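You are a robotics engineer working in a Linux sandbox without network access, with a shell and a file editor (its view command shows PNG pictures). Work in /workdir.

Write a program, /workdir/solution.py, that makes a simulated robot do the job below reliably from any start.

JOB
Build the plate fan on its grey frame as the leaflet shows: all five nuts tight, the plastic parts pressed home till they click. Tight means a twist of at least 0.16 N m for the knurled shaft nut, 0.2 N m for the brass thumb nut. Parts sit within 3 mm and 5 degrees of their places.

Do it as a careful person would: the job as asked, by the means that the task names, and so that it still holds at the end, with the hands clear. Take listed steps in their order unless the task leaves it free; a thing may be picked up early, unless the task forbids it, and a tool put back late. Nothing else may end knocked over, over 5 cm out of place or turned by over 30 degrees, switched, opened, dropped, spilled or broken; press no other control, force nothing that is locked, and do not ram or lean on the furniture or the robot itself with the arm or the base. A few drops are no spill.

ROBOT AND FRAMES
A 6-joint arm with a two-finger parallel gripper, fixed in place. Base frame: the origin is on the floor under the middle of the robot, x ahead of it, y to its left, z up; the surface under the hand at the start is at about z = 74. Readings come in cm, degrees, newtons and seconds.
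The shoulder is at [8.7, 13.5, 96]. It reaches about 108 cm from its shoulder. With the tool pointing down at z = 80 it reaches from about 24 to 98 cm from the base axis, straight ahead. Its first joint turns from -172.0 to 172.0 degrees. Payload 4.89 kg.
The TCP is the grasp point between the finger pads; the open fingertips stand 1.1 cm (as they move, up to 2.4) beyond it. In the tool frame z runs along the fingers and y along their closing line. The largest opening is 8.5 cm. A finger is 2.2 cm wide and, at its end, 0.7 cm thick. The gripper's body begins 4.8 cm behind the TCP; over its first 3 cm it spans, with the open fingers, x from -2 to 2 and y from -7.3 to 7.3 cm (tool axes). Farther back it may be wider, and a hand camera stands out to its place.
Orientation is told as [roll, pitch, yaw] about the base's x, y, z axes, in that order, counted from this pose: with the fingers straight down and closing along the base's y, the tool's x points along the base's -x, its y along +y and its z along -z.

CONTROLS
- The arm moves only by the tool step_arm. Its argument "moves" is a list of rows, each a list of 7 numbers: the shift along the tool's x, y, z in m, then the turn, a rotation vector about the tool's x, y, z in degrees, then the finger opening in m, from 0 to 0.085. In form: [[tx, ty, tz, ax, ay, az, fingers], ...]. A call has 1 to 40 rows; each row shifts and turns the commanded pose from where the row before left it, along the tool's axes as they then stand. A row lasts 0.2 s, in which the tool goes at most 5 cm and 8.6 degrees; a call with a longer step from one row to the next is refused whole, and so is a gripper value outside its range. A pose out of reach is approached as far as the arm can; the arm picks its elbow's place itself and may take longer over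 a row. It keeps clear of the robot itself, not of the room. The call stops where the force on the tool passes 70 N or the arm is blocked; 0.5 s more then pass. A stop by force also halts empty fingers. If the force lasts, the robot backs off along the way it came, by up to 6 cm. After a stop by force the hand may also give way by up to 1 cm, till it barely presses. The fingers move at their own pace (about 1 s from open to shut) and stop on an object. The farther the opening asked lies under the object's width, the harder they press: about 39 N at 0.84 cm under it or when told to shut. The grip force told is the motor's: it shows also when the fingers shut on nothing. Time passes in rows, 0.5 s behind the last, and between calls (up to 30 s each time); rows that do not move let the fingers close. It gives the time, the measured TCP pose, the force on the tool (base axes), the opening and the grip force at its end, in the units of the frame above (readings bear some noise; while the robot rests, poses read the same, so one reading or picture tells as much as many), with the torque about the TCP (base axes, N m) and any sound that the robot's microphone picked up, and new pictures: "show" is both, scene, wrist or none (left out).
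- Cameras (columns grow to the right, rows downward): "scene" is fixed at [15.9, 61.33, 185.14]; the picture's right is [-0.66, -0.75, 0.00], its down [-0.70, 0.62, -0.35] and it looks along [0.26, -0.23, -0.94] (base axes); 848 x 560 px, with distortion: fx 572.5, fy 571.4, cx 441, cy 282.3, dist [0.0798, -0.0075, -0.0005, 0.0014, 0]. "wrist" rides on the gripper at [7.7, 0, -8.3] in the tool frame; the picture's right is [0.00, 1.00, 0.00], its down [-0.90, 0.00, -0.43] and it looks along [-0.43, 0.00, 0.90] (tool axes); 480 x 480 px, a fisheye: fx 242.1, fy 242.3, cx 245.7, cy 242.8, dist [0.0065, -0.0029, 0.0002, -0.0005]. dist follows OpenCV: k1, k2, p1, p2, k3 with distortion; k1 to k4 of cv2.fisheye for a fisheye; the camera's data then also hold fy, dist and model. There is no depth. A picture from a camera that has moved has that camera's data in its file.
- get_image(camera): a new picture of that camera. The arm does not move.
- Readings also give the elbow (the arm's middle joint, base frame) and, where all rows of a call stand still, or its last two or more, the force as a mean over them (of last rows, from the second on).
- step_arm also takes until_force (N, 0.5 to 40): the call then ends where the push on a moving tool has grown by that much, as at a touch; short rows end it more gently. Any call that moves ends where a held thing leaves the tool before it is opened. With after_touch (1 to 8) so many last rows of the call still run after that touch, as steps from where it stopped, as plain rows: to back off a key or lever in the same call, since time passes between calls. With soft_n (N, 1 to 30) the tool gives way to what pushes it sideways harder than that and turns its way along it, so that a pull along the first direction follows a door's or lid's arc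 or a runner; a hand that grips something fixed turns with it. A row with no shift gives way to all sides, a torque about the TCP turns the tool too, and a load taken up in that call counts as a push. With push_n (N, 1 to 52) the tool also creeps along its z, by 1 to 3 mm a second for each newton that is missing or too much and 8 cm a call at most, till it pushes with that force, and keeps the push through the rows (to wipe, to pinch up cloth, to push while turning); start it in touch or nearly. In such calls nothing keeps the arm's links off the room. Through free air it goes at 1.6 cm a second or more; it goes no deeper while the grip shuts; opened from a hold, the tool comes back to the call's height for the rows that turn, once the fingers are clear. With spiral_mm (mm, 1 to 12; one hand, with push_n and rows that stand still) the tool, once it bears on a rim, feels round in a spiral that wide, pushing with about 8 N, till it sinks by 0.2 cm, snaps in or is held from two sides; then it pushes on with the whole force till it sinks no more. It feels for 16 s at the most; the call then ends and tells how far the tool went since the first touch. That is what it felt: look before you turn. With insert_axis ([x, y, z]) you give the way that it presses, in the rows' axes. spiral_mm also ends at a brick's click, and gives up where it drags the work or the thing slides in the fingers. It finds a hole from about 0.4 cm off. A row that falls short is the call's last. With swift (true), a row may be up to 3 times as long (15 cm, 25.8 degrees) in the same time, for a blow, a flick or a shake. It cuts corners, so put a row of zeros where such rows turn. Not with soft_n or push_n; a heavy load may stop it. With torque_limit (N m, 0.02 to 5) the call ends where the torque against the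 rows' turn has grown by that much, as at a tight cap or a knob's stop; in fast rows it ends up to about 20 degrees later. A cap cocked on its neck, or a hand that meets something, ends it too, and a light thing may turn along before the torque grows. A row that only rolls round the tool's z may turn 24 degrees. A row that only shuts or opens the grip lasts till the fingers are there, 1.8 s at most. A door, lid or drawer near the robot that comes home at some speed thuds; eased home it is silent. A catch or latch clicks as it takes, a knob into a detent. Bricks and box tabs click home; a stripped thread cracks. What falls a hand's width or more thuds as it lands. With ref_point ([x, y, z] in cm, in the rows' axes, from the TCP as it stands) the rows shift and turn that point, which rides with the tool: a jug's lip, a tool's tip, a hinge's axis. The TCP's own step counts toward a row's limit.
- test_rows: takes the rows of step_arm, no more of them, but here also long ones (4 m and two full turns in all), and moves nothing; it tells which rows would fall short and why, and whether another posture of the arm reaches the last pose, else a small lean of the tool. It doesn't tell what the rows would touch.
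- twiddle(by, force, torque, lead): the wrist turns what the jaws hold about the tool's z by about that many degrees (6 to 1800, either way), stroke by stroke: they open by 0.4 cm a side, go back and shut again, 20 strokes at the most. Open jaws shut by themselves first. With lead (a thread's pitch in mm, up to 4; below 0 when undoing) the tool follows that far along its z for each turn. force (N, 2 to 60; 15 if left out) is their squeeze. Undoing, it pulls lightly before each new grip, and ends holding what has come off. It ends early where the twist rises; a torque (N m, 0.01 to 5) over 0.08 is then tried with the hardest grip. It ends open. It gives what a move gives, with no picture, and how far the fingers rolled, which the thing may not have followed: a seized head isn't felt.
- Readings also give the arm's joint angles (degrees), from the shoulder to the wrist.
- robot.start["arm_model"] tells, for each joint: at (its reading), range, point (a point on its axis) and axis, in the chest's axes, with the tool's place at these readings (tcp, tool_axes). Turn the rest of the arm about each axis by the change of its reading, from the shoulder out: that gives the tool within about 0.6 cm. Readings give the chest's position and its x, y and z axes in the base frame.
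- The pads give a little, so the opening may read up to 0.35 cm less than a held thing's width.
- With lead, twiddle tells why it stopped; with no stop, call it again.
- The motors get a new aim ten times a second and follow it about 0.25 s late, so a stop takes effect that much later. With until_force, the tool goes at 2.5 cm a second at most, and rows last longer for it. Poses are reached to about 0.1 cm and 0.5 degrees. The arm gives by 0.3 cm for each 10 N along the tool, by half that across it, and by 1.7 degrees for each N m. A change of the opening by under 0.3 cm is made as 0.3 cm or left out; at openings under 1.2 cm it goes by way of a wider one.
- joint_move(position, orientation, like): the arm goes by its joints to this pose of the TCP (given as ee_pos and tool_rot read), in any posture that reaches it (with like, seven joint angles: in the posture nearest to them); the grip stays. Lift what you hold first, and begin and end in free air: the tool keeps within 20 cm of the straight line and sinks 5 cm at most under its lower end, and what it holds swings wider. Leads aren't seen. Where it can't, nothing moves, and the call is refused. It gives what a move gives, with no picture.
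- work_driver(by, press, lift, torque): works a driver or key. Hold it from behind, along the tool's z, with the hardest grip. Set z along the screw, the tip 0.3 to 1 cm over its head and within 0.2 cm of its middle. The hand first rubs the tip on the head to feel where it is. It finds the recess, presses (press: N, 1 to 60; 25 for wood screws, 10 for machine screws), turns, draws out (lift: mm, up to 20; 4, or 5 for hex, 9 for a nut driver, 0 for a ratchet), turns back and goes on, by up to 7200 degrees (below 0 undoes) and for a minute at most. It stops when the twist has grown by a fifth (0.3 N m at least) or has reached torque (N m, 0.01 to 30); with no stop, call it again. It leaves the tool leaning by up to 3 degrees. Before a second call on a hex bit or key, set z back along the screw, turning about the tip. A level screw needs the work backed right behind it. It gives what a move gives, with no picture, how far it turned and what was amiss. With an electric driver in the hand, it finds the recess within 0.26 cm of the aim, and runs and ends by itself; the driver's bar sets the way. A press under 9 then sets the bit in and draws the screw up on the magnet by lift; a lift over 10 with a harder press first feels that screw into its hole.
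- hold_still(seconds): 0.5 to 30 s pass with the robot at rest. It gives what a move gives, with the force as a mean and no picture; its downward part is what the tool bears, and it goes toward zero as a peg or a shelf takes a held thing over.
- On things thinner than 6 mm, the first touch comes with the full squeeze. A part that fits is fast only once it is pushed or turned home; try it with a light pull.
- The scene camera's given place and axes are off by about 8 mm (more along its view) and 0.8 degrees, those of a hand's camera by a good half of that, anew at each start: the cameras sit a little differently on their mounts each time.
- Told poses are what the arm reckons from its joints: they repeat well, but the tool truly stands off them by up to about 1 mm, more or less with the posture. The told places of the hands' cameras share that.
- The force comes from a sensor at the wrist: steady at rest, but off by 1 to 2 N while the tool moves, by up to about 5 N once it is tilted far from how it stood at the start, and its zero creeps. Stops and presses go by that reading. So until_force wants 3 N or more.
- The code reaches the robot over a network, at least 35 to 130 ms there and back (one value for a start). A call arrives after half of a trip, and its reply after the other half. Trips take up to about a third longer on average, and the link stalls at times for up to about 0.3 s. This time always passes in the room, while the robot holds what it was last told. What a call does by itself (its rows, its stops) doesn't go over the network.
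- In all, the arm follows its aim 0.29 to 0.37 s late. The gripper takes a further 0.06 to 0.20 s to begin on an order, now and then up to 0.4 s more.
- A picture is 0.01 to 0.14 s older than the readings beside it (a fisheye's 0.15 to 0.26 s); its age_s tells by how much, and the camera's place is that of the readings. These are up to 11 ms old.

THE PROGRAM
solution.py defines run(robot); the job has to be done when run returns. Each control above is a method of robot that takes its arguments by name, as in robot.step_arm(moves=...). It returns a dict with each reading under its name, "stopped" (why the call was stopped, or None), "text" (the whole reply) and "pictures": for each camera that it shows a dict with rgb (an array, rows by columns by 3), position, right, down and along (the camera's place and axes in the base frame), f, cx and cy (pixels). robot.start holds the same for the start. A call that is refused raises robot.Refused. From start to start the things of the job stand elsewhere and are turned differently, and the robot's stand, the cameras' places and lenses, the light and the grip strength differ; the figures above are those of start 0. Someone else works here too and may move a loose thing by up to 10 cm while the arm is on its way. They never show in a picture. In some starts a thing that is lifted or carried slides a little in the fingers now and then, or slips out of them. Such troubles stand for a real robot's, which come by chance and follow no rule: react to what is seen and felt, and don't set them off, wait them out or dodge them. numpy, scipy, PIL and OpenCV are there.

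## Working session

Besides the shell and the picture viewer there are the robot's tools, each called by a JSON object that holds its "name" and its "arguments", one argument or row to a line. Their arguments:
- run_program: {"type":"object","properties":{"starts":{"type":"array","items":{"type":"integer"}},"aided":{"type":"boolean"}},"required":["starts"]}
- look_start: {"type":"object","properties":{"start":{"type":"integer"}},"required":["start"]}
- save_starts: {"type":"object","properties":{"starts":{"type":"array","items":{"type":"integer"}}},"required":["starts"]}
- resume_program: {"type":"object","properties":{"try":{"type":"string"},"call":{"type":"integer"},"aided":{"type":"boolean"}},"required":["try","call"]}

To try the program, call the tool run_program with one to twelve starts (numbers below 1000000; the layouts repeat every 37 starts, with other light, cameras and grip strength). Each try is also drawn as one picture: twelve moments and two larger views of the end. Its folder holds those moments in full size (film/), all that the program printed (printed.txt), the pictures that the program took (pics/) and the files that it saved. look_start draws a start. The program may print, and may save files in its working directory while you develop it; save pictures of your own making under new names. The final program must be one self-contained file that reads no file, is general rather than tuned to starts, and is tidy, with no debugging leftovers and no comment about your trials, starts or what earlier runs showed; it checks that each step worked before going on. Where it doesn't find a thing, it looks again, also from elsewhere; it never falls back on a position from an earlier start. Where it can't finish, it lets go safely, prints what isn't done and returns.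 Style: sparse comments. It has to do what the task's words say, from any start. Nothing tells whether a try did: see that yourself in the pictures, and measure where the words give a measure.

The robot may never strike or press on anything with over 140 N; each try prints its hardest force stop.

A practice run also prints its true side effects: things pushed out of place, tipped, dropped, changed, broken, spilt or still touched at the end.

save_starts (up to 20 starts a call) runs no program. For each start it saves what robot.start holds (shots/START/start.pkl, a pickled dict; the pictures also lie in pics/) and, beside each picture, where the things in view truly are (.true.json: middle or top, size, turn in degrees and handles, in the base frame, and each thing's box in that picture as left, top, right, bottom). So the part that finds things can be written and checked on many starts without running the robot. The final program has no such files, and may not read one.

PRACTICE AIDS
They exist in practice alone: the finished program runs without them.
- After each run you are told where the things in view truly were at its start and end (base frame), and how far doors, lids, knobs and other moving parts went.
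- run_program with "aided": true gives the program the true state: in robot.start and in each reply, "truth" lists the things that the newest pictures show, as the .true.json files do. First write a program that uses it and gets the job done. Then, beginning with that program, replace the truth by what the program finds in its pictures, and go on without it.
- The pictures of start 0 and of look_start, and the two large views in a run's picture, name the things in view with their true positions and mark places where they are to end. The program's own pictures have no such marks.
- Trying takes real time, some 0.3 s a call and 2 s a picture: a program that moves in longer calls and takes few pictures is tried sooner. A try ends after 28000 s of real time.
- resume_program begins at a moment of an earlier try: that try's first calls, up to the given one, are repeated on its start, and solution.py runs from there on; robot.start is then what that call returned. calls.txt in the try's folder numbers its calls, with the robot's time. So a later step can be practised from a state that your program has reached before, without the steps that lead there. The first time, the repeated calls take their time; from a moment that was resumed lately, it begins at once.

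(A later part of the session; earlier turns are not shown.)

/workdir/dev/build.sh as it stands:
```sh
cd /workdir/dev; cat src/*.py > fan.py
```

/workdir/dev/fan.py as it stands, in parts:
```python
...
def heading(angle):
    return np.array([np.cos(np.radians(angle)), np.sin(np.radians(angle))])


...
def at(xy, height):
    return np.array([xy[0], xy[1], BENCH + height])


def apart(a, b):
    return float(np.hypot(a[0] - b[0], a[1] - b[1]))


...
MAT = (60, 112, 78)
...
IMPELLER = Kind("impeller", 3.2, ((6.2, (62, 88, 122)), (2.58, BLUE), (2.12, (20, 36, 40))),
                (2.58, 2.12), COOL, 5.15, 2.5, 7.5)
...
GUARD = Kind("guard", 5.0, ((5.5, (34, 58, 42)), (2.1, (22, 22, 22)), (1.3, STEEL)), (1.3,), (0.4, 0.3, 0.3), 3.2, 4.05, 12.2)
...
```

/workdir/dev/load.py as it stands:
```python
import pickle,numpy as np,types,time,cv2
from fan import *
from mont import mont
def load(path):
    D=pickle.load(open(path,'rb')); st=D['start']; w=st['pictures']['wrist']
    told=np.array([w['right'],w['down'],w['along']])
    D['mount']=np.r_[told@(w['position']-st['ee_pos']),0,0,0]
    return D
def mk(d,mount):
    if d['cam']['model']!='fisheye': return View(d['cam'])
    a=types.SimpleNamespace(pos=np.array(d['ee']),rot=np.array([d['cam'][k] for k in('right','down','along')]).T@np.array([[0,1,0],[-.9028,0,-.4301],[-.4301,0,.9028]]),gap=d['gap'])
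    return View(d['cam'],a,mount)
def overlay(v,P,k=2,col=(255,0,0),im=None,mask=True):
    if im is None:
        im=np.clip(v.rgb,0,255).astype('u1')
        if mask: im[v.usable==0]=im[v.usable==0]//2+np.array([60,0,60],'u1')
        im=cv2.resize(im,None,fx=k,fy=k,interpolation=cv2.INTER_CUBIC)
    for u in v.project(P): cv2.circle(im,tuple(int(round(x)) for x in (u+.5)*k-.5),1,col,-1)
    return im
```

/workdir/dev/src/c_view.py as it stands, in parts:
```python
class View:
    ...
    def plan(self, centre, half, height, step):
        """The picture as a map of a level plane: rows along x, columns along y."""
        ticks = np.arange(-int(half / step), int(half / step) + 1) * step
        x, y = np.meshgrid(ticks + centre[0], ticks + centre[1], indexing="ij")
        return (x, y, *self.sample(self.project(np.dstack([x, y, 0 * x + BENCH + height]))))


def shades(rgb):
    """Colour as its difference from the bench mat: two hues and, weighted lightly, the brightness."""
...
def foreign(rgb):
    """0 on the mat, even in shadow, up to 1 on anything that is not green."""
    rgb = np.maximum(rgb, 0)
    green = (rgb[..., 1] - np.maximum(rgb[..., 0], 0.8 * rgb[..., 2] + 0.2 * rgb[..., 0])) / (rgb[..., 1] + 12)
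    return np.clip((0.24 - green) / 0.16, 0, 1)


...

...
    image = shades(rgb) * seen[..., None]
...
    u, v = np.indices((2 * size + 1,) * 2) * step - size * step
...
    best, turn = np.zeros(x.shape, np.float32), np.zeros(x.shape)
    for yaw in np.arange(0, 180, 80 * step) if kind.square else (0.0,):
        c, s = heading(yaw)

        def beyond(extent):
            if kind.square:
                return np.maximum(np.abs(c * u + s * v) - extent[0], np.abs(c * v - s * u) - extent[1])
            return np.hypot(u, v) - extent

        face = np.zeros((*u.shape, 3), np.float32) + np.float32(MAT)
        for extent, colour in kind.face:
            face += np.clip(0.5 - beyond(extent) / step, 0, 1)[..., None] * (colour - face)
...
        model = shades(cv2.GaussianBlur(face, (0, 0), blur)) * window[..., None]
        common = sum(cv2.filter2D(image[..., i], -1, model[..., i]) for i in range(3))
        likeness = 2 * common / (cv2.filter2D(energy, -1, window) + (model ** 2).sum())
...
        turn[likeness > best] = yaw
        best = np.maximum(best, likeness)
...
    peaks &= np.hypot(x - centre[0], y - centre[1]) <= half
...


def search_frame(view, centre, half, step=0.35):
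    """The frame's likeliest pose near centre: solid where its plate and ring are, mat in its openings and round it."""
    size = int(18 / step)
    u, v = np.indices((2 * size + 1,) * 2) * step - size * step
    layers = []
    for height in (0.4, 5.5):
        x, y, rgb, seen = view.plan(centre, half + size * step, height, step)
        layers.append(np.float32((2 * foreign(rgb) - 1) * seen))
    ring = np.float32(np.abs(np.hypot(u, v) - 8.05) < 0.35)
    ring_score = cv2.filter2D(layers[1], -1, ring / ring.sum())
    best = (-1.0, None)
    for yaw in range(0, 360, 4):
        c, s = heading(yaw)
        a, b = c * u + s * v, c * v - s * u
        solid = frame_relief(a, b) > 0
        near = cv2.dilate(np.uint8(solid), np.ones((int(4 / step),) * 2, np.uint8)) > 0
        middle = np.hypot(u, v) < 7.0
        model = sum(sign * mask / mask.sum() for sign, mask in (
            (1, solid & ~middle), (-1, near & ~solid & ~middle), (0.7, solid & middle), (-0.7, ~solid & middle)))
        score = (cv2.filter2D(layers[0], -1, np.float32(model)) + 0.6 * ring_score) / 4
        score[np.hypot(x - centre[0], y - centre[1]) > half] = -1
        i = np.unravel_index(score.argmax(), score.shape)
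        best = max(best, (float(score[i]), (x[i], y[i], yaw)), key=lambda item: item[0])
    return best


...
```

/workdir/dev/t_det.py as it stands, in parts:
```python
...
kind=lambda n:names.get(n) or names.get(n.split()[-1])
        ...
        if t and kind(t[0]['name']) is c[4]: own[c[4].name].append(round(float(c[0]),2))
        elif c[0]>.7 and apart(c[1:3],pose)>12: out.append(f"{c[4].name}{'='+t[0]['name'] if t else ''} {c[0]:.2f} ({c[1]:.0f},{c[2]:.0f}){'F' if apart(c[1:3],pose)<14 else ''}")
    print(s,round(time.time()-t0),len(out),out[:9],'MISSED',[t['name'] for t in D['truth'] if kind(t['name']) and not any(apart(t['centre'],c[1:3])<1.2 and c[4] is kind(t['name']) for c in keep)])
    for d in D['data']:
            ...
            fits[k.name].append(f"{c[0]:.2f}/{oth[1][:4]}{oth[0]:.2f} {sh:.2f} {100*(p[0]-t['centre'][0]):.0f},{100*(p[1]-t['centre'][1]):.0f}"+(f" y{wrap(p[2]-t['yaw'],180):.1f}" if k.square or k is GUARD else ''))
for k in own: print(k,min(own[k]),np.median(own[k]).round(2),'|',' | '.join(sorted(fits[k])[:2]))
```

```bash
cd /workdir/dev; python3 - <<'E'
s=open('src/c_view.py').read()
a=s.index('def match(');b=s.index('def search_frame')
s=s[:a]+'''def match(view, kind, centre, half, step):
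    """Places (likeness, x, y, yaw) where the picture shows the kind's top face with mat round it, the best first."""
    outer = kind.face[0][0]
    margin = 2.6 if kind is IMPELLER else 1.5
    size = int(((np.hypot(*outer) if kind.square else outer) + margin) / step) + 1
    x, y, rgb, seen = view.plan(centre, half + size * step, kind.top, step)
    image = shades(rgb) * seen[..., None]
    energy, mat = (image ** 2).sum(2), (1 - foreign(rgb)) * seen
    u, v = np.indices((2 * size + 1,) * 2) * step - size * step
    blur = max(0.5, np.linalg.norm(view.pos - at(centre, kind.top)) / view.picture["f"] / step)
    best, turn = np.zeros(x.shape, np.float32), np.zeros(x.shape)
    for yaw in np.arange(0, 180, 80 * step) if kind.square else (0.0,):
        c, s = heading(yaw)

        def beyond(extent):
            if kind.square:
                return np.maximum(np.abs(c * u + s * v) - extent[0], np.abs(c * v - s * u) - extent[1])
            return np.hypot(u, v) - extent

        face = np.zeros((*u.shape, 3), np.float32) + np.float32(MAT)
        for extent, colour in kind.face:
            face += np.clip(0.5 - beyond(extent) / step, 0, 1)[..., None] * (colour - face)
        window = np.float32(beyond(outer) < (0.0 if kind in (GUARD, IMPELLER) else 0.8))
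        model = shades(cv2.GaussianBlur(face, (0, 0), blur)) * window[..., None]
        common = sum(cv2.filter2D(image[..., i], -1, model[..., i]) for i in range(3))
        likeness = 2 * common / (cv2.filter2D(energy, -1, window) + (model ** 2).sum())
        if kind is not GUARD:
            around = np.float32(np.abs(beyond(outer) - margin + 0.5) < 0.5)
            likeness *= np.minimum(cv2.filter2D(mat, -1, around / around.sum()) / 0.62, 1)
        turn[likeness > best] = yaw
        best = np.maximum(best, likeness)
    peaks = (best > 0.6) & (best == cv2.dilate(best, np.ones((size, size), np.uint8))) & seen
    peaks &= np.hypot(x - centre[0], y - centre[1]) <= half
    return sorted(zip(best[peaks].tolist(), x[peaks], y[peaks], turn[peaks]), reverse=True)


'''+s[b:]
open('src/c_view.py','w').write(s)
s=open('t_det.py').read()
s=s.replace("elif c[0]>.55:","elif c[0]>.7 and apart(c[1:3],pose)>12:").replace("round(time.time()-t0),out,","round(time.time()-t0),len(out),out[:9],").replace("sorted(fits[k])[:5]","sorted(fits[k])[:2]")
open('t_det.py','w').write(s)
E
sh build.sh; python3 t_det.py | cut -c1-420
```

```text
0 30 20 ['thumb nut 0.94 (33,35)', 'thumb nut 0.91 (34,81)', 'shaft nut 0.79 (32,47)', 'cover 0.77 (87,23)', 'capacitor 0.76 (52,75)', 'shaft nut 0.76 (41,65)', 'shaft nut 0.76 (37,57)', 'cover 0.75 (77,27)', 'shaft nut 0.75 (63,49)F'] MISSED []
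2 35 11 ['thumb nut=brass spacer 0.83 (29,14)', 'shaft nut 0.78 (36,35)', 'shaft nut 0.77 (35,58)', 'cover 0.75 (81,17)', 'sleeve 0.75 (66,24)', 'shaft nut 0.75 (67,27)F', 'shaft nut 0.74 (62,46)F', 'shaft nut 0.74 (66,41)F', 'capacitor 0.73 (60,18)'] MISSED ['brass spacer']
4 35 14 ['thumb nut 0.95 (36,65)', 'cover 0.95 (66,4)', 'thumb nut 0.95 (39,27)', 'thumb nut 0.93 (37,32)', 'thumb nut 0.92 (35,41)', 'impeller 0.88 (57,19)', 'cover 0.76 (77,26)', 'capacitor 0.76 (49,80)', 'cover 0.76 (86,24)'] MISSED ['guard sleeve', 'blue impeller']
7 33 25 ['thumb nut 0.96 (17,69)', 'thumb nut 0.95 (22,59)', 'cover 0.94 (83,21)', 'thumb nut 0.92 (35,73)', 'thumb nut 0.91 (11,87)', 'shaft nut 0.80 (35,45)', 'capacitor 0.79 (33,81)', 'shaft nut 0.79 (25,55)', 'shaft nut 0.77 (35,47)'] MISSED []
9 32 15 ['thumb nut 0.96 (45,64)', 'thumb nut 0.95 (49,57)', 'cover 0.94 (86,10)', 'thumb nut 0.92 (52,71)', 'impeller 0.88 (72,28)', 'guard 0.77 (68,70)', 'shaft nut 0.74 (82,49)F', 'cover 0.74 (96,32)', 'shaft nut 0.74 (81,47)F'] MISSED ['blue impeller']
10 40 22 ['thumb nut 0.95 (39,67)', 'thumb nut 0.93 (35,30)', 'thumb nut 0.93 (48,71)', 'thumb nut 0.93 (35,50)', 'shaft nut 0.79 (35,89)', 'shaft nut 0.77 (47,85)', 'shaft nut 0.75 (55,48)F', 'shaft nut 0.75 (59,30)F', 'shaft nut 0.75 (44,67)'] MISSED ['small wire guard']
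nose cap 0.97 0.98 | 0.97/stat0.68 1.00 1,-2 | 0.97/stat0.69 1.00 3,4
sleeve 0.8 0.9 | 0.85/shaf0.75 1.00 11,-8 | 0.90/shaf0.67 0.96 3,-3
cover 0.95 0.95 | 0.95/roto0.62 0.94 6,-10 y-0.2 | 0.97/roto0.62 0.96 4,-2 y-0.2
bearing 0.9 0.93 | 0.90/capa0.70 0.98 3,2 | 0.93/capa0.70 0.94 3,1
shaft nut 0.9 0.94 | 0.91/bear0.76 0.98 4,-7 | 0.95/bear0.77 1.00 2,6
stator 0.91 0.93 | 0.92/thum0.00 1.00 10,-4 | 0.93/thum0.00 0.97 1,-4
capacitor 0.79 0.84 | 0.81/bear0.62 0.50 -3,-3 y0.0 | 0.94/bear0.66 0.90 2,-4 y0.2
spacer 0.83 0.86 | 0.91/thum0.00 1.00 8,3 | 0.91/thum0.62 0.89 8,1
impeller 0.87 0.88 | 0.85/thum0.00 0.91 5,16 | 0.85/thum0.00 0.97 8,5
rotor 0.85 0.86 | 0.93/thum0.00 0.44 5,-3 | 0.94/thum0.00 0.43 -1,3
terminal block 0.87 0.92 | 0.96/thum0.70 1.00 -1,-5 y0.1 | 0.96/thum0.71 0.95 -6,-0 y-0.5
guard 0.8 0.88 | 0.81/thum0.00 0.19 -19,-51 y0.0 | 0.84/thum0.00 0.80 5,-6 y-0.4
thumb nut 0.92 0.94 | 0.96/term0.75 0.95 -3,6
```

```bash
cd /workdir; ls; ls dev dev/src runs | head -80; cat dev/build.sh; cat dev/src/a_head.py dev/src/a_models.py
```

```text
dev
pics
runs
shots
solution.py
start0
dev:
__pycache__
a.png
arm0.py
b.png
build.sh
cal0.pkl
dims.py
fan.py
geo.py
load.py
meas.py
mont.py
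mounts.pkl
sfm.py
sfm_m.py
src
t_cal.py
t_det.py

dev/src:
a_head.py
a_models.py
b_arm.py
c_view.py

runs:
002_start1
003_start0
004_start0
005_start0
006_start0
007_start0
007_start10
007_start2
007_start4
007_start7
007_start9
cd /workdir/dev; cat src/*.py > fan.py
"""Builds the plate fan on its frame. Lengths in cm, angles in degrees, heights over the bench."""
from dataclasses import dataclass

import cv2
import numpy as np
from scipy.optimize import least_squares
from scipy.spatial.transform import Rotation

BENCH = 74.0
DOWN = np.diag([-1.0, 1.0, -1.0])
UP = np.array([0.0, 0.0, 1.0])


class Failed(Exception):
    pass


def spin(yaw):
    return Rotation.from_euler("z", yaw, degrees=True).as_matrix()


def attitude(yaw, tilt=0.0):
    """Tool axes; a positive tilt swings the fingers toward the camera's side."""
    return spin(yaw) @ Rotation.from_euler("y", tilt, degrees=True).as_matrix() @ DOWN


def heading(angle):
    return np.array([np.cos(np.radians(angle)), np.sin(np.radians(angle))])


def bearing_of(v):
    return np.degrees(np.arctan2(v[1], v[0]))


def wrap(angle, period=360.0):
    return (angle + period / 2) % period - period / 2


def at(xy, height):
    return np.array([xy[0], xy[1], BENCH + height])


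def apart(a, b):
    return float(np.hypot(a[0] - b[0], a[1] - b[1]))


def placed(points, pose):
    """Points given in a thing's own axes, for the thing standing at pose (x, y, yaw)."""
    return np.asarray(points, float) @ spin(pose[2]).T + at(pose, 0)


def tip_length(gap):
    """How far the fingertips stand beyond the TCP."""
    return np.sqrt(5.75 ** 2 - (gap / 2 - 0.55) ** 2) - 3.33


MAT = (60, 112, 78)
STEEL, WHITE, BLACK, BRASS, BLUE = (140, 140, 140), (220, 215, 205), (14, 14, 14), (165, 125, 42), (45, 72, 130)
SHADE = (20, 36, 26)
PALE, WARM, COOL, DARK = (1.0, -0.3, 0.3), (1.0, 0.0, -0.5), (-0.3, -0.3, 1.0), (0.3, -1.0, 0.0)


@dataclass(frozen=True)
class Kind:
    name: str
    top: float        # height of the face that the camera measures
    face: tuple       # (half size, colour) from the outside in; a half size is a radius or (along, across)
    rims: tuple       # half sizes of the face's outer and inner edge
    tint: tuple       # colour direction in which the face differs from what lies round it
    width: float      # between the fingers
    tips: float       # height of the fingertips when they hold it
    bulk: float       # radius of all of it

    @property
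    def square(self):
        return isinstance(self.rims[0], tuple)


STATOR = Kind("stator", 2.27, ((2.5, (190, 180, 170)), (2.3, (130, 72, 38)), (1.52, WHITE), (1.0, SHADE)),
              (1.52, 1.0), (0.0, 0.5, 0.5), 5.0, 0.8, 2.6)
BEARING = Kind("bearing", 0.98, ((1.6, STEEL), (1.35, (58, 55, 57)), (0.88, STEEL), (0.6, SHADE)),
               (1.58, 0.62), PALE, 3.2, 0.2, 1.6)
SPACER = Kind("spacer", 1.13, ((0.93, BRASS), (0.62, SHADE)), (0.92, 0.62), WARM, 1.85, 0.25, 1.0)
ROTOR = Kind("rotor", 5.73, ((2.55, STEEL), (1.17, BLACK)), (2.15, 1.17), PALE, 4.3, 3.5, 3.1)
NUT = Kind("shaft nut", 1.5, ((1.35, STEEL), (0.39, BLACK)), (1.35, 0.39), PALE, 2.7, 0.3, 1.4)
IMPELLER = Kind("impeller", 3.2, ((6.2, (62, 88, 122)), (2.58, BLUE), (2.12, (20, 36, 40))),
                (2.58, 2.12), COOL, 5.15, 2.5, 7.5)
CAP = Kind("nose cap", 1.3, ((2.6, WHITE),), (2.61,), PALE, 5.2, 0.3, 2.6)
CAPACITOR = Kind("capacitor", 2.52, (((1.8, 1.0), (52, 49, 50)),), ((1.8, 1.0),), DARK, 2.0, 1.0, 2.1)
BLOCK = Kind("terminal block", 2.19, (((1.5, 0.9), (200, 112, 50)), ((1.2, 0.25), (170, 140, 120))),
             ((1.5, 0.89),), WARM, 1.8, 0.9, 1.8)
COVER = Kind("cover", 3.85, (((2.7, 3.9), STEEL), ((1.5, 0.7), (190, 160, 40))), ((2.7, 3.9),), PALE, 5.4, 1.9, 4.8)
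SLEEVE = Kind("sleeve", 3.56, ((0.8, STEEL), (0.32, BLACK)), (0.79, 0.32), PALE, 1.6, 1.5, 0.8)
GUARD = Kind("guard", 5.0, ((5.5, (34, 58, 42)), (2.1, (22, 22, 22)), (1.3, STEEL)), (1.3,), (0.4, 0.3, 0.3), 3.2, 4.05, 12.2)
THUMB = Kind("thumb nut", 1.5, ((1.2, BRASS), (0.3, BLACK)), (1.2, 0.3), WARM, 2.4, 0.3, 1.2)
KINDS = (STATOR, BEARING, SPACER, ROTOR, NUT, IMPELLER, CAP, CAPACITOR, BLOCK, COVER, SLEEVE, GUARD, THUMB)

# The frame's own axes: the origin under the shaft, x toward the terminal box.
STUDS = ((8.0, 8.0), (8.0, -8.0), (-8.0, -8.0), (-8.0, 8.0))
BOX = (13.0, 0.0)


def rim(half, height, side, tint, centre=(0.0, 0.0), hole=False):
    """Edge points of a round or square face: x, y, z, outward normal, height of the side below, tint."""
    if isinstance(half, tuple):
        runs = []
        for k, (nx, ny) in enumerate(((1, 0), (0, 1), (-1, 0), (0, -1))):
            out, run = half[k % 2], half[1 - k % 2]
            t = np.linspace(0.25 - run, run - 0.25, int(4 * run) + 5)
            runs.append(np.c_[nx * out - ny * t, ny * out + nx * t, 0 * t + nx, 0 * t + ny])
        xy, normal = np.hsplit(np.vstack(runs), 2)
    else:
        normal = heading(np.linspace(0, 360, int(12 * half) + 20, endpoint=False)).T
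        xy = half * normal
    ones = np.ones((len(xy), 1))
    return np.hstack([xy + centre, height * ones, -normal if hole else normal, 0 * ones, side * ones, ones * tint])


def part_rims(kind):
    edges = [rim(half, kind.top, kind.top, kind.tint, hole=i > 0) for i, half in enumerate(kind.rims)]
    if kind is GUARD:
        lugs = np.vstack([rim(0.86, 3.55, 0.0, DARK, stud) for stud in STUDS])
        edges.append(lugs[np.hypot(lugs[:, 0], lugs[:, 1]) > 10.8])
    return np.vstack(edges)


def frame_rims():
    plate, tab = rim((10.0, 10.0), 0.4, 0.4, PALE), rim((3.1, 4.46), 0.35, 0.35, PALE, (13.1, 0.0))
    hub = rim(3.13, 0.55, 0.55, PALE)
    spokes = np.vstack([rim(half, 0.55, 0.55, PALE) for half in ((7.2, 0.52), (0.52, 7.2))])
    return np.vstack([
        rim(8.35, 5.5, 5.0, PALE), rim(7.75, 5.5, 5.5, PALE, hole=True),
        plate[(np.abs(plate[:, :2]).min(1) < 9) & ((plate[:, 0] < 9.9) | (np.abs(plate[:, 1]) > 5))],
        tab[tab[:, 0] > 10.3], hub[np.abs(hub[:, :2]).min(1) > 0.8],
        spokes[(np.abs(spokes[:, :2]).max(1) > 3.4) & (np.abs(spokes[:, :2]).max(1) < 7.1)],
        rim((2.4, 3.6), 0.7, 0.3, (-0.4, -0.3, -0.3), BOX),
        *(rim(0.89, 5.5, 5.0, PALE, stud) for stud in STUDS)])


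def frame_relief(x, y, fitted=()):
    """Height of the frame and of the fitted (kind, place, height of its foot) at points in the frame's axes."""
    r = np.hypot(x, y)
    corner = np.hypot(np.abs(x) - 8, np.abs(y) - 8)
    rib = (np.abs(np.abs(x) - np.abs(y)) < 0.45) & (r > 8) & (r < 11)
    solids = [((np.maximum(np.abs(x), np.abs(y)) < 10) & (r > 7.75), 0.4),
              ((np.abs(x - 13.1) < 3.1) & (np.abs(y) < 4.45), 0.35),
              ((np.abs(x - 13) < 2.4) & (np.abs(y) < 3.6), 0.7),
              ((r < 3.13) | ((np.minimum(np.abs(x), np.abs(y)) < 0.5) & (r < 8)), 0.55),
              ((np.abs(r - 8.05) < 0.3) | (corner < 0.9) | rib, 5.5),
              (r < 1.0, 3.0), (r < 0.6, 7.8), (corner < 0.35, 11.0)]
    for kind, place, foot in fitted:
        solids += part_solids(kind, x - place[0], y - place[1], foot)
    return np.max([mask * height for mask, height in solids], axis=0)


def part_solids(kind, x, y, foot=0.0):
    r = np.hypot(x, y)
    if kind.square:
        return [((np.abs(x) < kind.rims[0][0]) & (np.abs(y) < kind.rims[0][1]), foot + kind.top)]
    if kind is GUARD:
        lugs = (np.abs(np.abs(x) - np.abs(y)) < 1.2) & (r < 12.2)
        return [(lugs | (r < 8.5), foot + 3.7), (r < 1.7, foot + 5.0)]
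    if kind in (ROTOR, IMPELLER):
        return [(r < kind.bulk, foot + 2.55), (r < kind.width / 2, foot + kind.top)]
    return [(r < kind.bulk, foot + (2.0 if kind is CAP else kind.top))]


def hand_boxes(gap):
    """The hand as boxes (low corner, high corner) in the tool's axes; the finger parts come first."""
    tip, inner = tip_length(gap), gap / 2
    fingers = [((-1.1, inner, tip - 1.8), (1.1, inner + 0.85, tip)),
               ((-1.4, inner, tip - 3.8), (1.4, inner + 1.5, tip - 1.8)),
               ((-2.0, inner - 0.2, tip - 5.8), (2.0, inner + 3.1, tip - 3.8)),
               ((-2.0, min(inner - 0.6, 1.0), -9.0), (2.0, max(inner + 3.1, 6.5), tip - 5.6))]
    mirrored = [((a[0], -b[1], a[2]), (b[0], -a[1], b[2])) for a, b in fingers]
    return np.array(fingers + mirrored + [((-2.0, -4.0, -8.0), (2.0, 4.0, -4.8)), ((-3.8, -4.3, -15.0), (3.8, 4.3, -7.8)),
                                          ((3.0, -2.6, -13.0), (10.2, 2.6, -7.0)), ((-6.5, -6.5, -32.0), (6.5, 6.5, -15.0))])
```

```bash
cd /workdir; cat dev/src/b_arm.py dev/src/c_view.py; cat solution.py
```

```text
class Arm:
    UPPER_AND_FORE, WRIST, HAND, SIDE = 81.7, 10.0, 24.2, 13.3

    def __init__(self, robot):
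        self.robot = robot
        self.axis = np.add(robot.start["chest position"], robot.start["arm_model"]["point"][0])
        self.grip = min(robot.start["finger_gap"], 8.5)
        self.take(robot.start)

    def take(self, reply):
        self.reply = reply
        self.pos = np.array(reply["ee_pos"], float)
        self.rot = Rotation.from_euler("xyz", reply["tool_rot"], degrees=True).as_matrix() @ DOWN
        self.gap = reply["finger_gap"]
        joints = reply["joint angles"]
        rough = joints[0] - joints[-1]
        self.yaw = rough + wrap(reply["tool_rot"][2] - rough)
        self.tilt = reply["tool_rot"][1]
        return reply

    @property
    def height(self):
        return self.pos[2] - BENCH

    def outward(self, xy):
        """The first joint's angle with the tool over xy."""
        v = np.asarray(xy[:2]) - self.axis[:2]
        return bearing_of(v) - np.degrees(np.arcsin(min(1.0, self.SIDE / np.hypot(*v))))

    def slack(self, pos, yaw=0.0, tilt=0.0):
        """How much farther the arm could stretch at this pose."""
        flange = pos - self.HAND * attitude(yaw, tilt)[:, 2] - self.axis
        along = np.sqrt(max(flange[0] ** 2 + flange[1] ** 2 - self.SIDE ** 2, 0.0))
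        lean = np.radians(tilt)
        return self.UPPER_AND_FORE - np.hypot(along - self.WRIST * np.cos(lean), flange[2] - self.WRIST * np.sin(lean))

    def roll(self, xy, yaw):
        """The last joint's angle at this place and yaw."""
        return wrap(self.outward(xy) - yaw)

    def rows(self, poses):
        pos, rot, rows = self.pos, self.rot, []
        for to_pos, to_rot in poses:
            turn = Rotation.from_matrix(rot.T @ to_rot).as_rotvec(degrees=True)
            rows.append([float(v) for v in (*(rot.T @ (to_pos - pos) / 100), *turn, self.grip / 100)])
            pos, rot = to_pos, to_rot
        return rows

    def run(self, rows, **options):
        for i in range(0, len(rows), 40):
            if self.take(self.robot.step_arm(moves=rows[i:i + 40], **options))["stopped"]:
                return False
        return True

    def line(self, pos, yaw, tilt, step):
        count = int(max(np.linalg.norm(pos - self.pos) / step, np.hypot(yaw - self.yaw, tilt - self.tilt) / 7.5)) + 1
        return [(self.pos + t * (pos - self.pos), attitude(self.yaw + t * (yaw - self.yaw), self.tilt + t * (tilt - self.tilt)))
                for t in np.arange(1, count + 1) / count]

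    def move(self, pos, yaw, tilt=0.0, exact=False, step=4.5):
        """Through free air. Short last rows take the arm out of its dead band, so it lands where it is told."""
        yaw = self.outward(pos) - self.roll(pos, yaw)
        rot = attitude(yaw, tilt)
        for _ in range(4):
            landing = [(pos + 0.35 * UP, rot), (pos, rot), (pos, rot)]
            if not self.run(self.rows(self.line(pos + 0.7 * UP, yaw, tilt, step) + landing)):
                return False
            miss = np.linalg.norm(pos - self.pos)
            lean = np.degrees(Rotation.from_matrix(self.rot.T @ rot).magnitude())
            if miss < (0.03 if exact else 0.5) and lean < (0.18 if exact else 1.0):
                break
        return miss < 0.5

    def rise(self, by, step=4.0, **options):
        """Straight up or down from the commanded pose; False if something stopped it."""
        count = int(abs(by) / step) + 1
        return self.run(self.rows([(self.pos + by * UP * (i + 1) / count, self.rot) for i in range(count)]), **options)

    def fingers(self, gap):
        self.grip = float(np.clip(gap, 0.0, 8.5))
        self.run(self.rows([(self.pos, self.rot)]))

    def force(self):
        reply = self.take(self.robot.hold_still(seconds=0.5))
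        return np.array(reply.get("mean force", reply["contact_force"]), float)


class View:
    """One picture. A hand camera's place is the TCP plus a lever, its axes the told ones turned by a twist."""

    def __init__(self, picture, arm=None, mount=None):
        self.picture = picture
        self.told = np.array([picture["right"], picture["down"], picture["along"]], float)
        self.axes, self.pos = self.told, np.array(picture["position"], float)
        rgb = picture["rgb"].astype(np.float32)
        self.usable = np.ones(rgb.shape[:2], np.uint8)
        if arm is not None:
            self.tcp, self.tool = arm.pos, arm.rot
            self.remount(mount)
            self.mask_hand(arm.gap)
        soft = cv2.blur(rgb, (5, 5))
        green = (soft[..., 1] > 1.3 * soft[..., 0]) & (soft[..., 1] > 1.12 * soft[..., 2]) & (soft[..., 1] > 45)
        mat = np.median(soft[green], axis=0) if green.mean() > 0.02 else MAT
        self.rgb = rgb * np.float32(np.divide(MAT, mat))

    def remount(self, mount):
        self.pos = self.tcp + mount[:3] @ self.told
        self.axes = Rotation.from_rotvec(mount[3:6], degrees=True).as_matrix().T @ self.told

    def mask_hand(self, gap):
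        rows, cols = np.indices(self.usable.shape)
        self.usable[np.hypot(cols - self.picture["cx"], rows - self.picture["cy"]) > 1.05 * self.picture["f"]] = 0
        grid = np.indices((4, 4, 4)).reshape(3, -1).T / 3
        for low, high in hand_boxes(gap)[:-2]:
            corners = self.project(self.tcp + (low + grid * (high - low)) @ self.tool.T)
            cv2.fillConvexPoly(self.usable, cv2.convexHull(corners.round().astype(np.int32)), 0)
        self.usable = cv2.erode(self.usable, np.ones((5, 5), np.uint8))

    def project(self, points):
        p, k = self.picture, self.picture["dist"]
        x, y, z = np.moveaxis((np.asarray(points) - self.pos) @ self.axes.T, -1, 0)
        if p["model"] == "fisheye":
            r = np.hypot(x, y) + 1e-9
            t = np.arctan2(r, z)
            scale = t * np.polyval([*k[3::-1], 1.0], np.minimum(t * t, 3.0)) / r
            u, v = x * scale, y * scale
        else:
            a, b = np.clip([x, y] / np.maximum(z, 1e-3), -1.5, 1.5)
            r2 = a * a + b * b
            scale = np.polyval([k[4], k[1], k[0], 1.0], r2)
            u = a * scale + 2 * k[2] * a * b + k[3] * (r2 + 2 * a * a)
            v = b * scale + 2 * k[3] * a * b + k[2] * (r2 + 2 * b * b)
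        return np.stack([p["f"] * u + p["cx"], p["fy"] * v + p["cy"]], -1)

    def sample(self, pixels):
        """Colours at a 2-D array of pixels, and which of them show the room."""
        pixels = pixels.astype(np.float32)
        return (cv2.remap(self.rgb, pixels, None, cv2.INTER_CUBIC, borderMode=cv2.BORDER_REPLICATE),
                cv2.remap(self.usable, pixels, None, cv2.INTER_NEAREST) > 0)

    def plan(self, centre, half, height, step):
        """The picture as a map of a level plane: rows along x, columns along y."""
        ticks = np.arange(-int(half / step), int(half / step) + 1) * step
        x, y = np.meshgrid(ticks + centre[0], ticks + centre[1], indexing="ij")
        return (x, y, *self.sample(self.project(np.dstack([x, y, 0 * x + BENCH + height]))))


def shades(rgb):
    """Colour as its difference from the bench mat: two hues and, weighted lightly, the brightness."""
    def features(c):
        c = np.maximum(np.asarray(c, np.float32), 0)
        total = c.sum(-1) + 45
        return np.stack([(c[..., 0] - c[..., 1]) / total, (c[..., 2] - c[..., 1]) / total, 0.2 * np.log(total)], -1)
    return features(rgb) - features(MAT)


def foreign(rgb):
    """0 on the mat, even in shadow, up to 1 on anything that is not green."""
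    rgb = np.maximum(rgb, 0)
    green = (rgb[..., 1] - np.maximum(rgb[..., 0], 0.8 * rgb[..., 2] + 0.2 * rgb[..., 0])) / (rgb[..., 1] + 12)
    return np.clip((0.24 - green) / 0.16, 0, 1)


def find_edges(view, points, normals, rims, reach):
    """For each model point the nearby pixel with the strongest step of its tint, and the way across the edge."""
    pixels = view.project(points)
    along = view.project(points + 0.01 * np.cross(normals, UP)) - pixels
    along /= np.linalg.norm(along, axis=1, keepdims=True)
    across = along[:, ::-1] * (1, -1)
    across *= np.sign(((view.project(points + 0.01 * normals) - pixels) * across).sum(1))[:, None]
    steps = np.arange(-reach - 1, reach + 1.01, 0.25)
    grid = pixels[:, None, None] + steps[:, None, None] * across[:, None, None] + np.array([[-1], [0], [1]]) * along[:, None, None]
    rgb, seen = view.sample(grid.reshape(len(points), -1, 2))
    level = (rgb * rims[:, None, 7:]).sum(2).reshape(len(points), -1, 3).mean(2)
    drop = level[:, :-6] - level[:, 6:]
    best = drop.argmax(1)
    inner = np.clip(best, 1, drop.shape[1] - 2)
    before, peak, after = (drop[np.arange(len(points)), inner + i] for i in (-1, 0, 1))
    shift = steps[inner + 3] + 0.125 * (before - after) / np.minimum(before - 2 * peak + after, -1e-6)
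    # A low side that faces the camera would blur into the edge above it.
    side = ((view.project(points - rims[:, 6:7] * UP) - pixels) * across).sum(1)
    expected = seen.all(1) & ((side < 0.5) | (side > 3.5))
    return pixels + shift[:, None] * across, across, expected, expected & (best == inner) & (peak > 5)


def edge_errors(view, points, edges):
    pixels, across, _, found = edges
    return ((view.project(points[found]) - pixels[found]) * across[found]).sum(1)


def fit_rims(view, rims, pose, reaches=(5, 3, 2, 1.5), free=(0, 1, 2), hidden=None):
    """Refines pose (x, y, yaw, rise) on the picture's edges; also gives the share and number of edge points met."""
    pose, free = np.array([*pose, 0.0][:4], float), list(free)
    shown = rims if hidden is None else rims[~hidden(view, placed(rims[:, :3], pose), pose)]

    def points(change):
        moved = pose.copy()
        moved[free] += change
        return placed(shown[:, :3], moved) + moved[3] * UP

    for reach in reaches:
        edges = find_edges(view, points(0), shown[:, 3:6] @ spin(pose[2]).T, shown, reach)
        if edges[3].sum() < 10:
            return pose, 0.0, 0
        fit = least_squares(lambda c: np.r_[edge_errors(view, points(c), edges), 0.1 * c], np.zeros(len(free)),
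                            loss="cauchy", f_scale=0.25 * reach)
        pose[free] += fit.x
    met = int((np.abs(edge_errors(view, points(0), edges)) < 0.7).sum())
    return pose, met / edges[2].sum(), met


def match(view, kind, centre, half, step):
    """Places (likeness, x, y, yaw) where the picture shows the kind's top face with mat round it, the best first."""
    outer = kind.face[0][0]
    margin = 2.6 if kind is IMPELLER else 1.5
    size = int(((np.hypot(*outer) if kind.square else outer) + margin) / step) + 1
    x, y, rgb, seen = view.plan(centre, half + size * step, kind.top, step)
    image = shades(rgb) * seen[..., None]
    energy, mat = (image ** 2).sum(2), (1 - foreign(rgb)) * seen
    u, v = np.indices((2 * size + 1,) * 2) * step - size * step
    blur = max(0.5, np.linalg.norm(view.pos - at(centre, kind.top)) / view.picture["f"] / step)
    best, turn = np.zeros(x.shape, np.float32), np.zeros(x.shape)
    for yaw in np.arange(0, 180, 80 * step) if kind.square else (0.0,):
        c, s = heading(yaw)

        def beyond(extent):
            if kind.square:
                return np.maximum(np.abs(c * u + s * v) - extent[0], np.abs(c * v - s * u) - extent[1])
            return np.hypot(u, v) - extent

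        face = np.zeros((*u.shape, 3), np.float32) + np.float32(MAT)
        for extent, colour in kind.face:
            face += np.clip(0.5 - beyond(extent) / step, 0, 1)[..., None] * (colour - face)
        window = np.float32(beyond(outer) < (0.0 if kind in (GUARD, IMPELLER) else 0.8))
        model = shades(cv2.GaussianBlur(face, (0, 0), blur)) * window[..., None]
        common = sum(cv2.filter2D(image[..., i], -1, model[..., i]) for i in range(3))
        likeness = 2 * common / (cv2.filter2D(energy, -1, window) + (model ** 2).sum())
        if kind is not GUARD:
            around = np.float32(np.abs(beyond(outer) - margin + 0.5) < 0.5)
            likeness *= np.minimum(cv2.filter2D(mat, -1, around / around.sum()) / 0.62, 1)
        turn[likeness > best] = yaw
        best = np.maximum(best, likeness)
    peaks = (best > 0.6) & (best == cv2.dilate(best, np.ones((size, size), np.uint8))) & seen
    peaks &= np.hypot(x - centre[0], y - centre[1]) <= half
    return sorted(zip(best[peaks].tolist(), x[peaks], y[peaks], turn[peaks]), reverse=True)


def search_frame(view, centre, half, step=0.35):
    """The frame's likeliest pose near centre: solid where its plate and ring are, mat in its openings and round it."""
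    size = int(18 / step)
    u, v = np.indices((2 * size + 1,) * 2) * step - size * step
    layers = []
    for height in (0.4, 5.5):
        x, y, rgb, seen = view.plan(centre, half + size * step, height, step)
        layers.append(np.float32((2 * foreign(rgb) - 1) * seen))
    ring = np.float32(np.abs(np.hypot(u, v) - 8.05) < 0.35)
    ring_score = cv2.filter2D(layers[1], -1, ring / ring.sum())
    best = (-1.0, None)
    for yaw in range(0, 360, 4):
        c, s = heading(yaw)
        a, b = c * u + s * v, c * v - s * u
        solid = frame_relief(a, b) > 0
        near = cv2.dilate(np.uint8(solid), np.ones((int(4 / step),) * 2, np.uint8)) > 0
        middle = np.hypot(u, v) < 7.0
        model = sum(sign * mask / mask.sum() for sign, mask in (
            (1, solid & ~middle), (-1, near & ~solid & ~middle), (0.7, solid & middle), (-0.7, ~solid & middle)))
        score = (cv2.filter2D(layers[0], -1, np.float32(model)) + 0.6 * ring_score) / 4
        score[np.hypot(x - centre[0], y - centre[1]) > half] = -1
        i = np.unravel_index(score.argmax(), score.shape)
        best = max(best, (float(score[i]), (x[i], y[i], yaw)), key=lambda item: item[0])
    return best


def behind_frame(fitted):
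    """A test for points that the frame or its fitted parts hide from a view."""
    def hidden(view, points, pose):
        rays = view.pos - points
        rises = np.r_[np.arange(0.45, 6, 0.2), np.arange(6, 11, 0.4)]
        samples = points[:, None] + rises[:, None] * (rays / rays[:, 2:])[:, None]
        local = (samples - at(pose, 0)) @ spin(pose[2])
        return (frame_relief(local[..., 0], local[..., 1], fitted) > local[..., 2]).any(1)
    return hidden


def calibrate(views, poses, mount):
    """The hand camera's mount and the frame's pose, from views of the bare frame with its pose in each."""
    rims, hidden = frame_rims(), behind_frame(())
    shown = [rims[~hidden(view, placed(rims[:, :3], pose), pose)] for view, pose in zip(views, poses)]
    state = np.r_[mount, poses[0][:3]]

    def errors(state):
        for view in views:
            view.remount(state)
        return np.concatenate([edge_errors(view, placed(r[:, :3], state[6:]), e) for view, r, e in zip(views, shown, edges)]
                              + [state[:6] - mount])

    for scale, reach in ((3.0, 2.0), (0.5, 3.0), (0.4, 2.0), (0.35, 1.5)):
        edges = [find_edges(view, placed(r[:, :3], pose) + pose[3] * UP, r[:, 3:6] @ spin(pose[2]).T, r, reach)
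                 for view, r, pose in zip(views, shown, poses)]
        state = least_squares(errors, state, loss="cauchy", f_scale=scale).x
        met = (np.abs(errors(state)) < 0.7).sum() / sum(e[2].sum() for e in edges)
        poses = [(*state[6:], 0.0)] * len(views)
    return state[:6], state[6:], met


import sys,os,time,pickle
sys.path.insert(0,'/workdir/dev')
def run(robot):
    from fan import Arm,np,at,heading,placed,bearing_of,apart
    a=Arm(robot); data=[]; T={}
    def note(o):
        for t in o['truth']:
            if not any(n==t['name'] and apart(c,t['centre'])<1 for n,c in T): T[(t['name'],tuple(t['centre']))]=t
    note(robot.start)
    def pic(tag,cam='wrist'):
        o=robot.get_image(camera=cam); note(o)
        data.append(dict(tag=tag,cam=o['pictures'][cam],ee=o.get('ee_pos',a.pos),rot=o.get('tool_rot'),gap=a.gap))
    f=[t for t in T.values() if 'frame' in t['name']][0]
    c=np.array(f['centre'][:2])-3.1*heading(f['yaw'])
    def look(xy,h,yaw,tag):
        p=at(np.array(xy)+7.7*heading(yaw),h-8.4)
        while a.slack(p)<1.5: p[:2]-=heading(bearing_of(p-a.axis))
        if apart(p,a.axis)<26: p[:2]=a.axis[:2]+26*heading(bearing_of(p-a.axis))
        if a.height<16: a.rise(16-a.height)
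        if h<24: a.move(at(p,16),yaw)
        if h<24:
            a.rise(p[2]-a.pos[2],until_force=8)
            a.force()
        else: a.move(p,yaw)
        pic(tag)
    o=a.outward(c)
    a.move(at(a.pos,30),a.yaw)
    look(c,34,o,'high')
    for d in (-150,-90,-30,30,90,150): look(c,24.5,o+d,'cal')
    for d in (-90,90,180): look(c+9*heading(o+d),28,o,'cal2')
    for r,angs in ((36,(-45,0,45)),(64,(-44,-22,0,22,44))):
        for d in angs:
            b=bearing_of(c-a.axis[:2])+d; xy=a.axis[:2]+r*heading(b)
            look(xy,36,b,'survey')
    pic('scene','scene')
    todo=[t for t in T.values() if 'frame' not in t['name']]
    todo.sort(key=lambda t:bearing_of(np.array(t['centre'])-a.axis))
    for t in todo:
        xy=t['centre'][:2]
        look(xy,20 if apart(xy,c)>26 and 'guard' not in t['name'][-5:] else 24.5,a.outward(xy),t['name'])
    pickle.dump(dict(data=data,truth=list(T.values()),start=robot.start),open('data.pkl','wb'))
    print(len(T),len(data))
```

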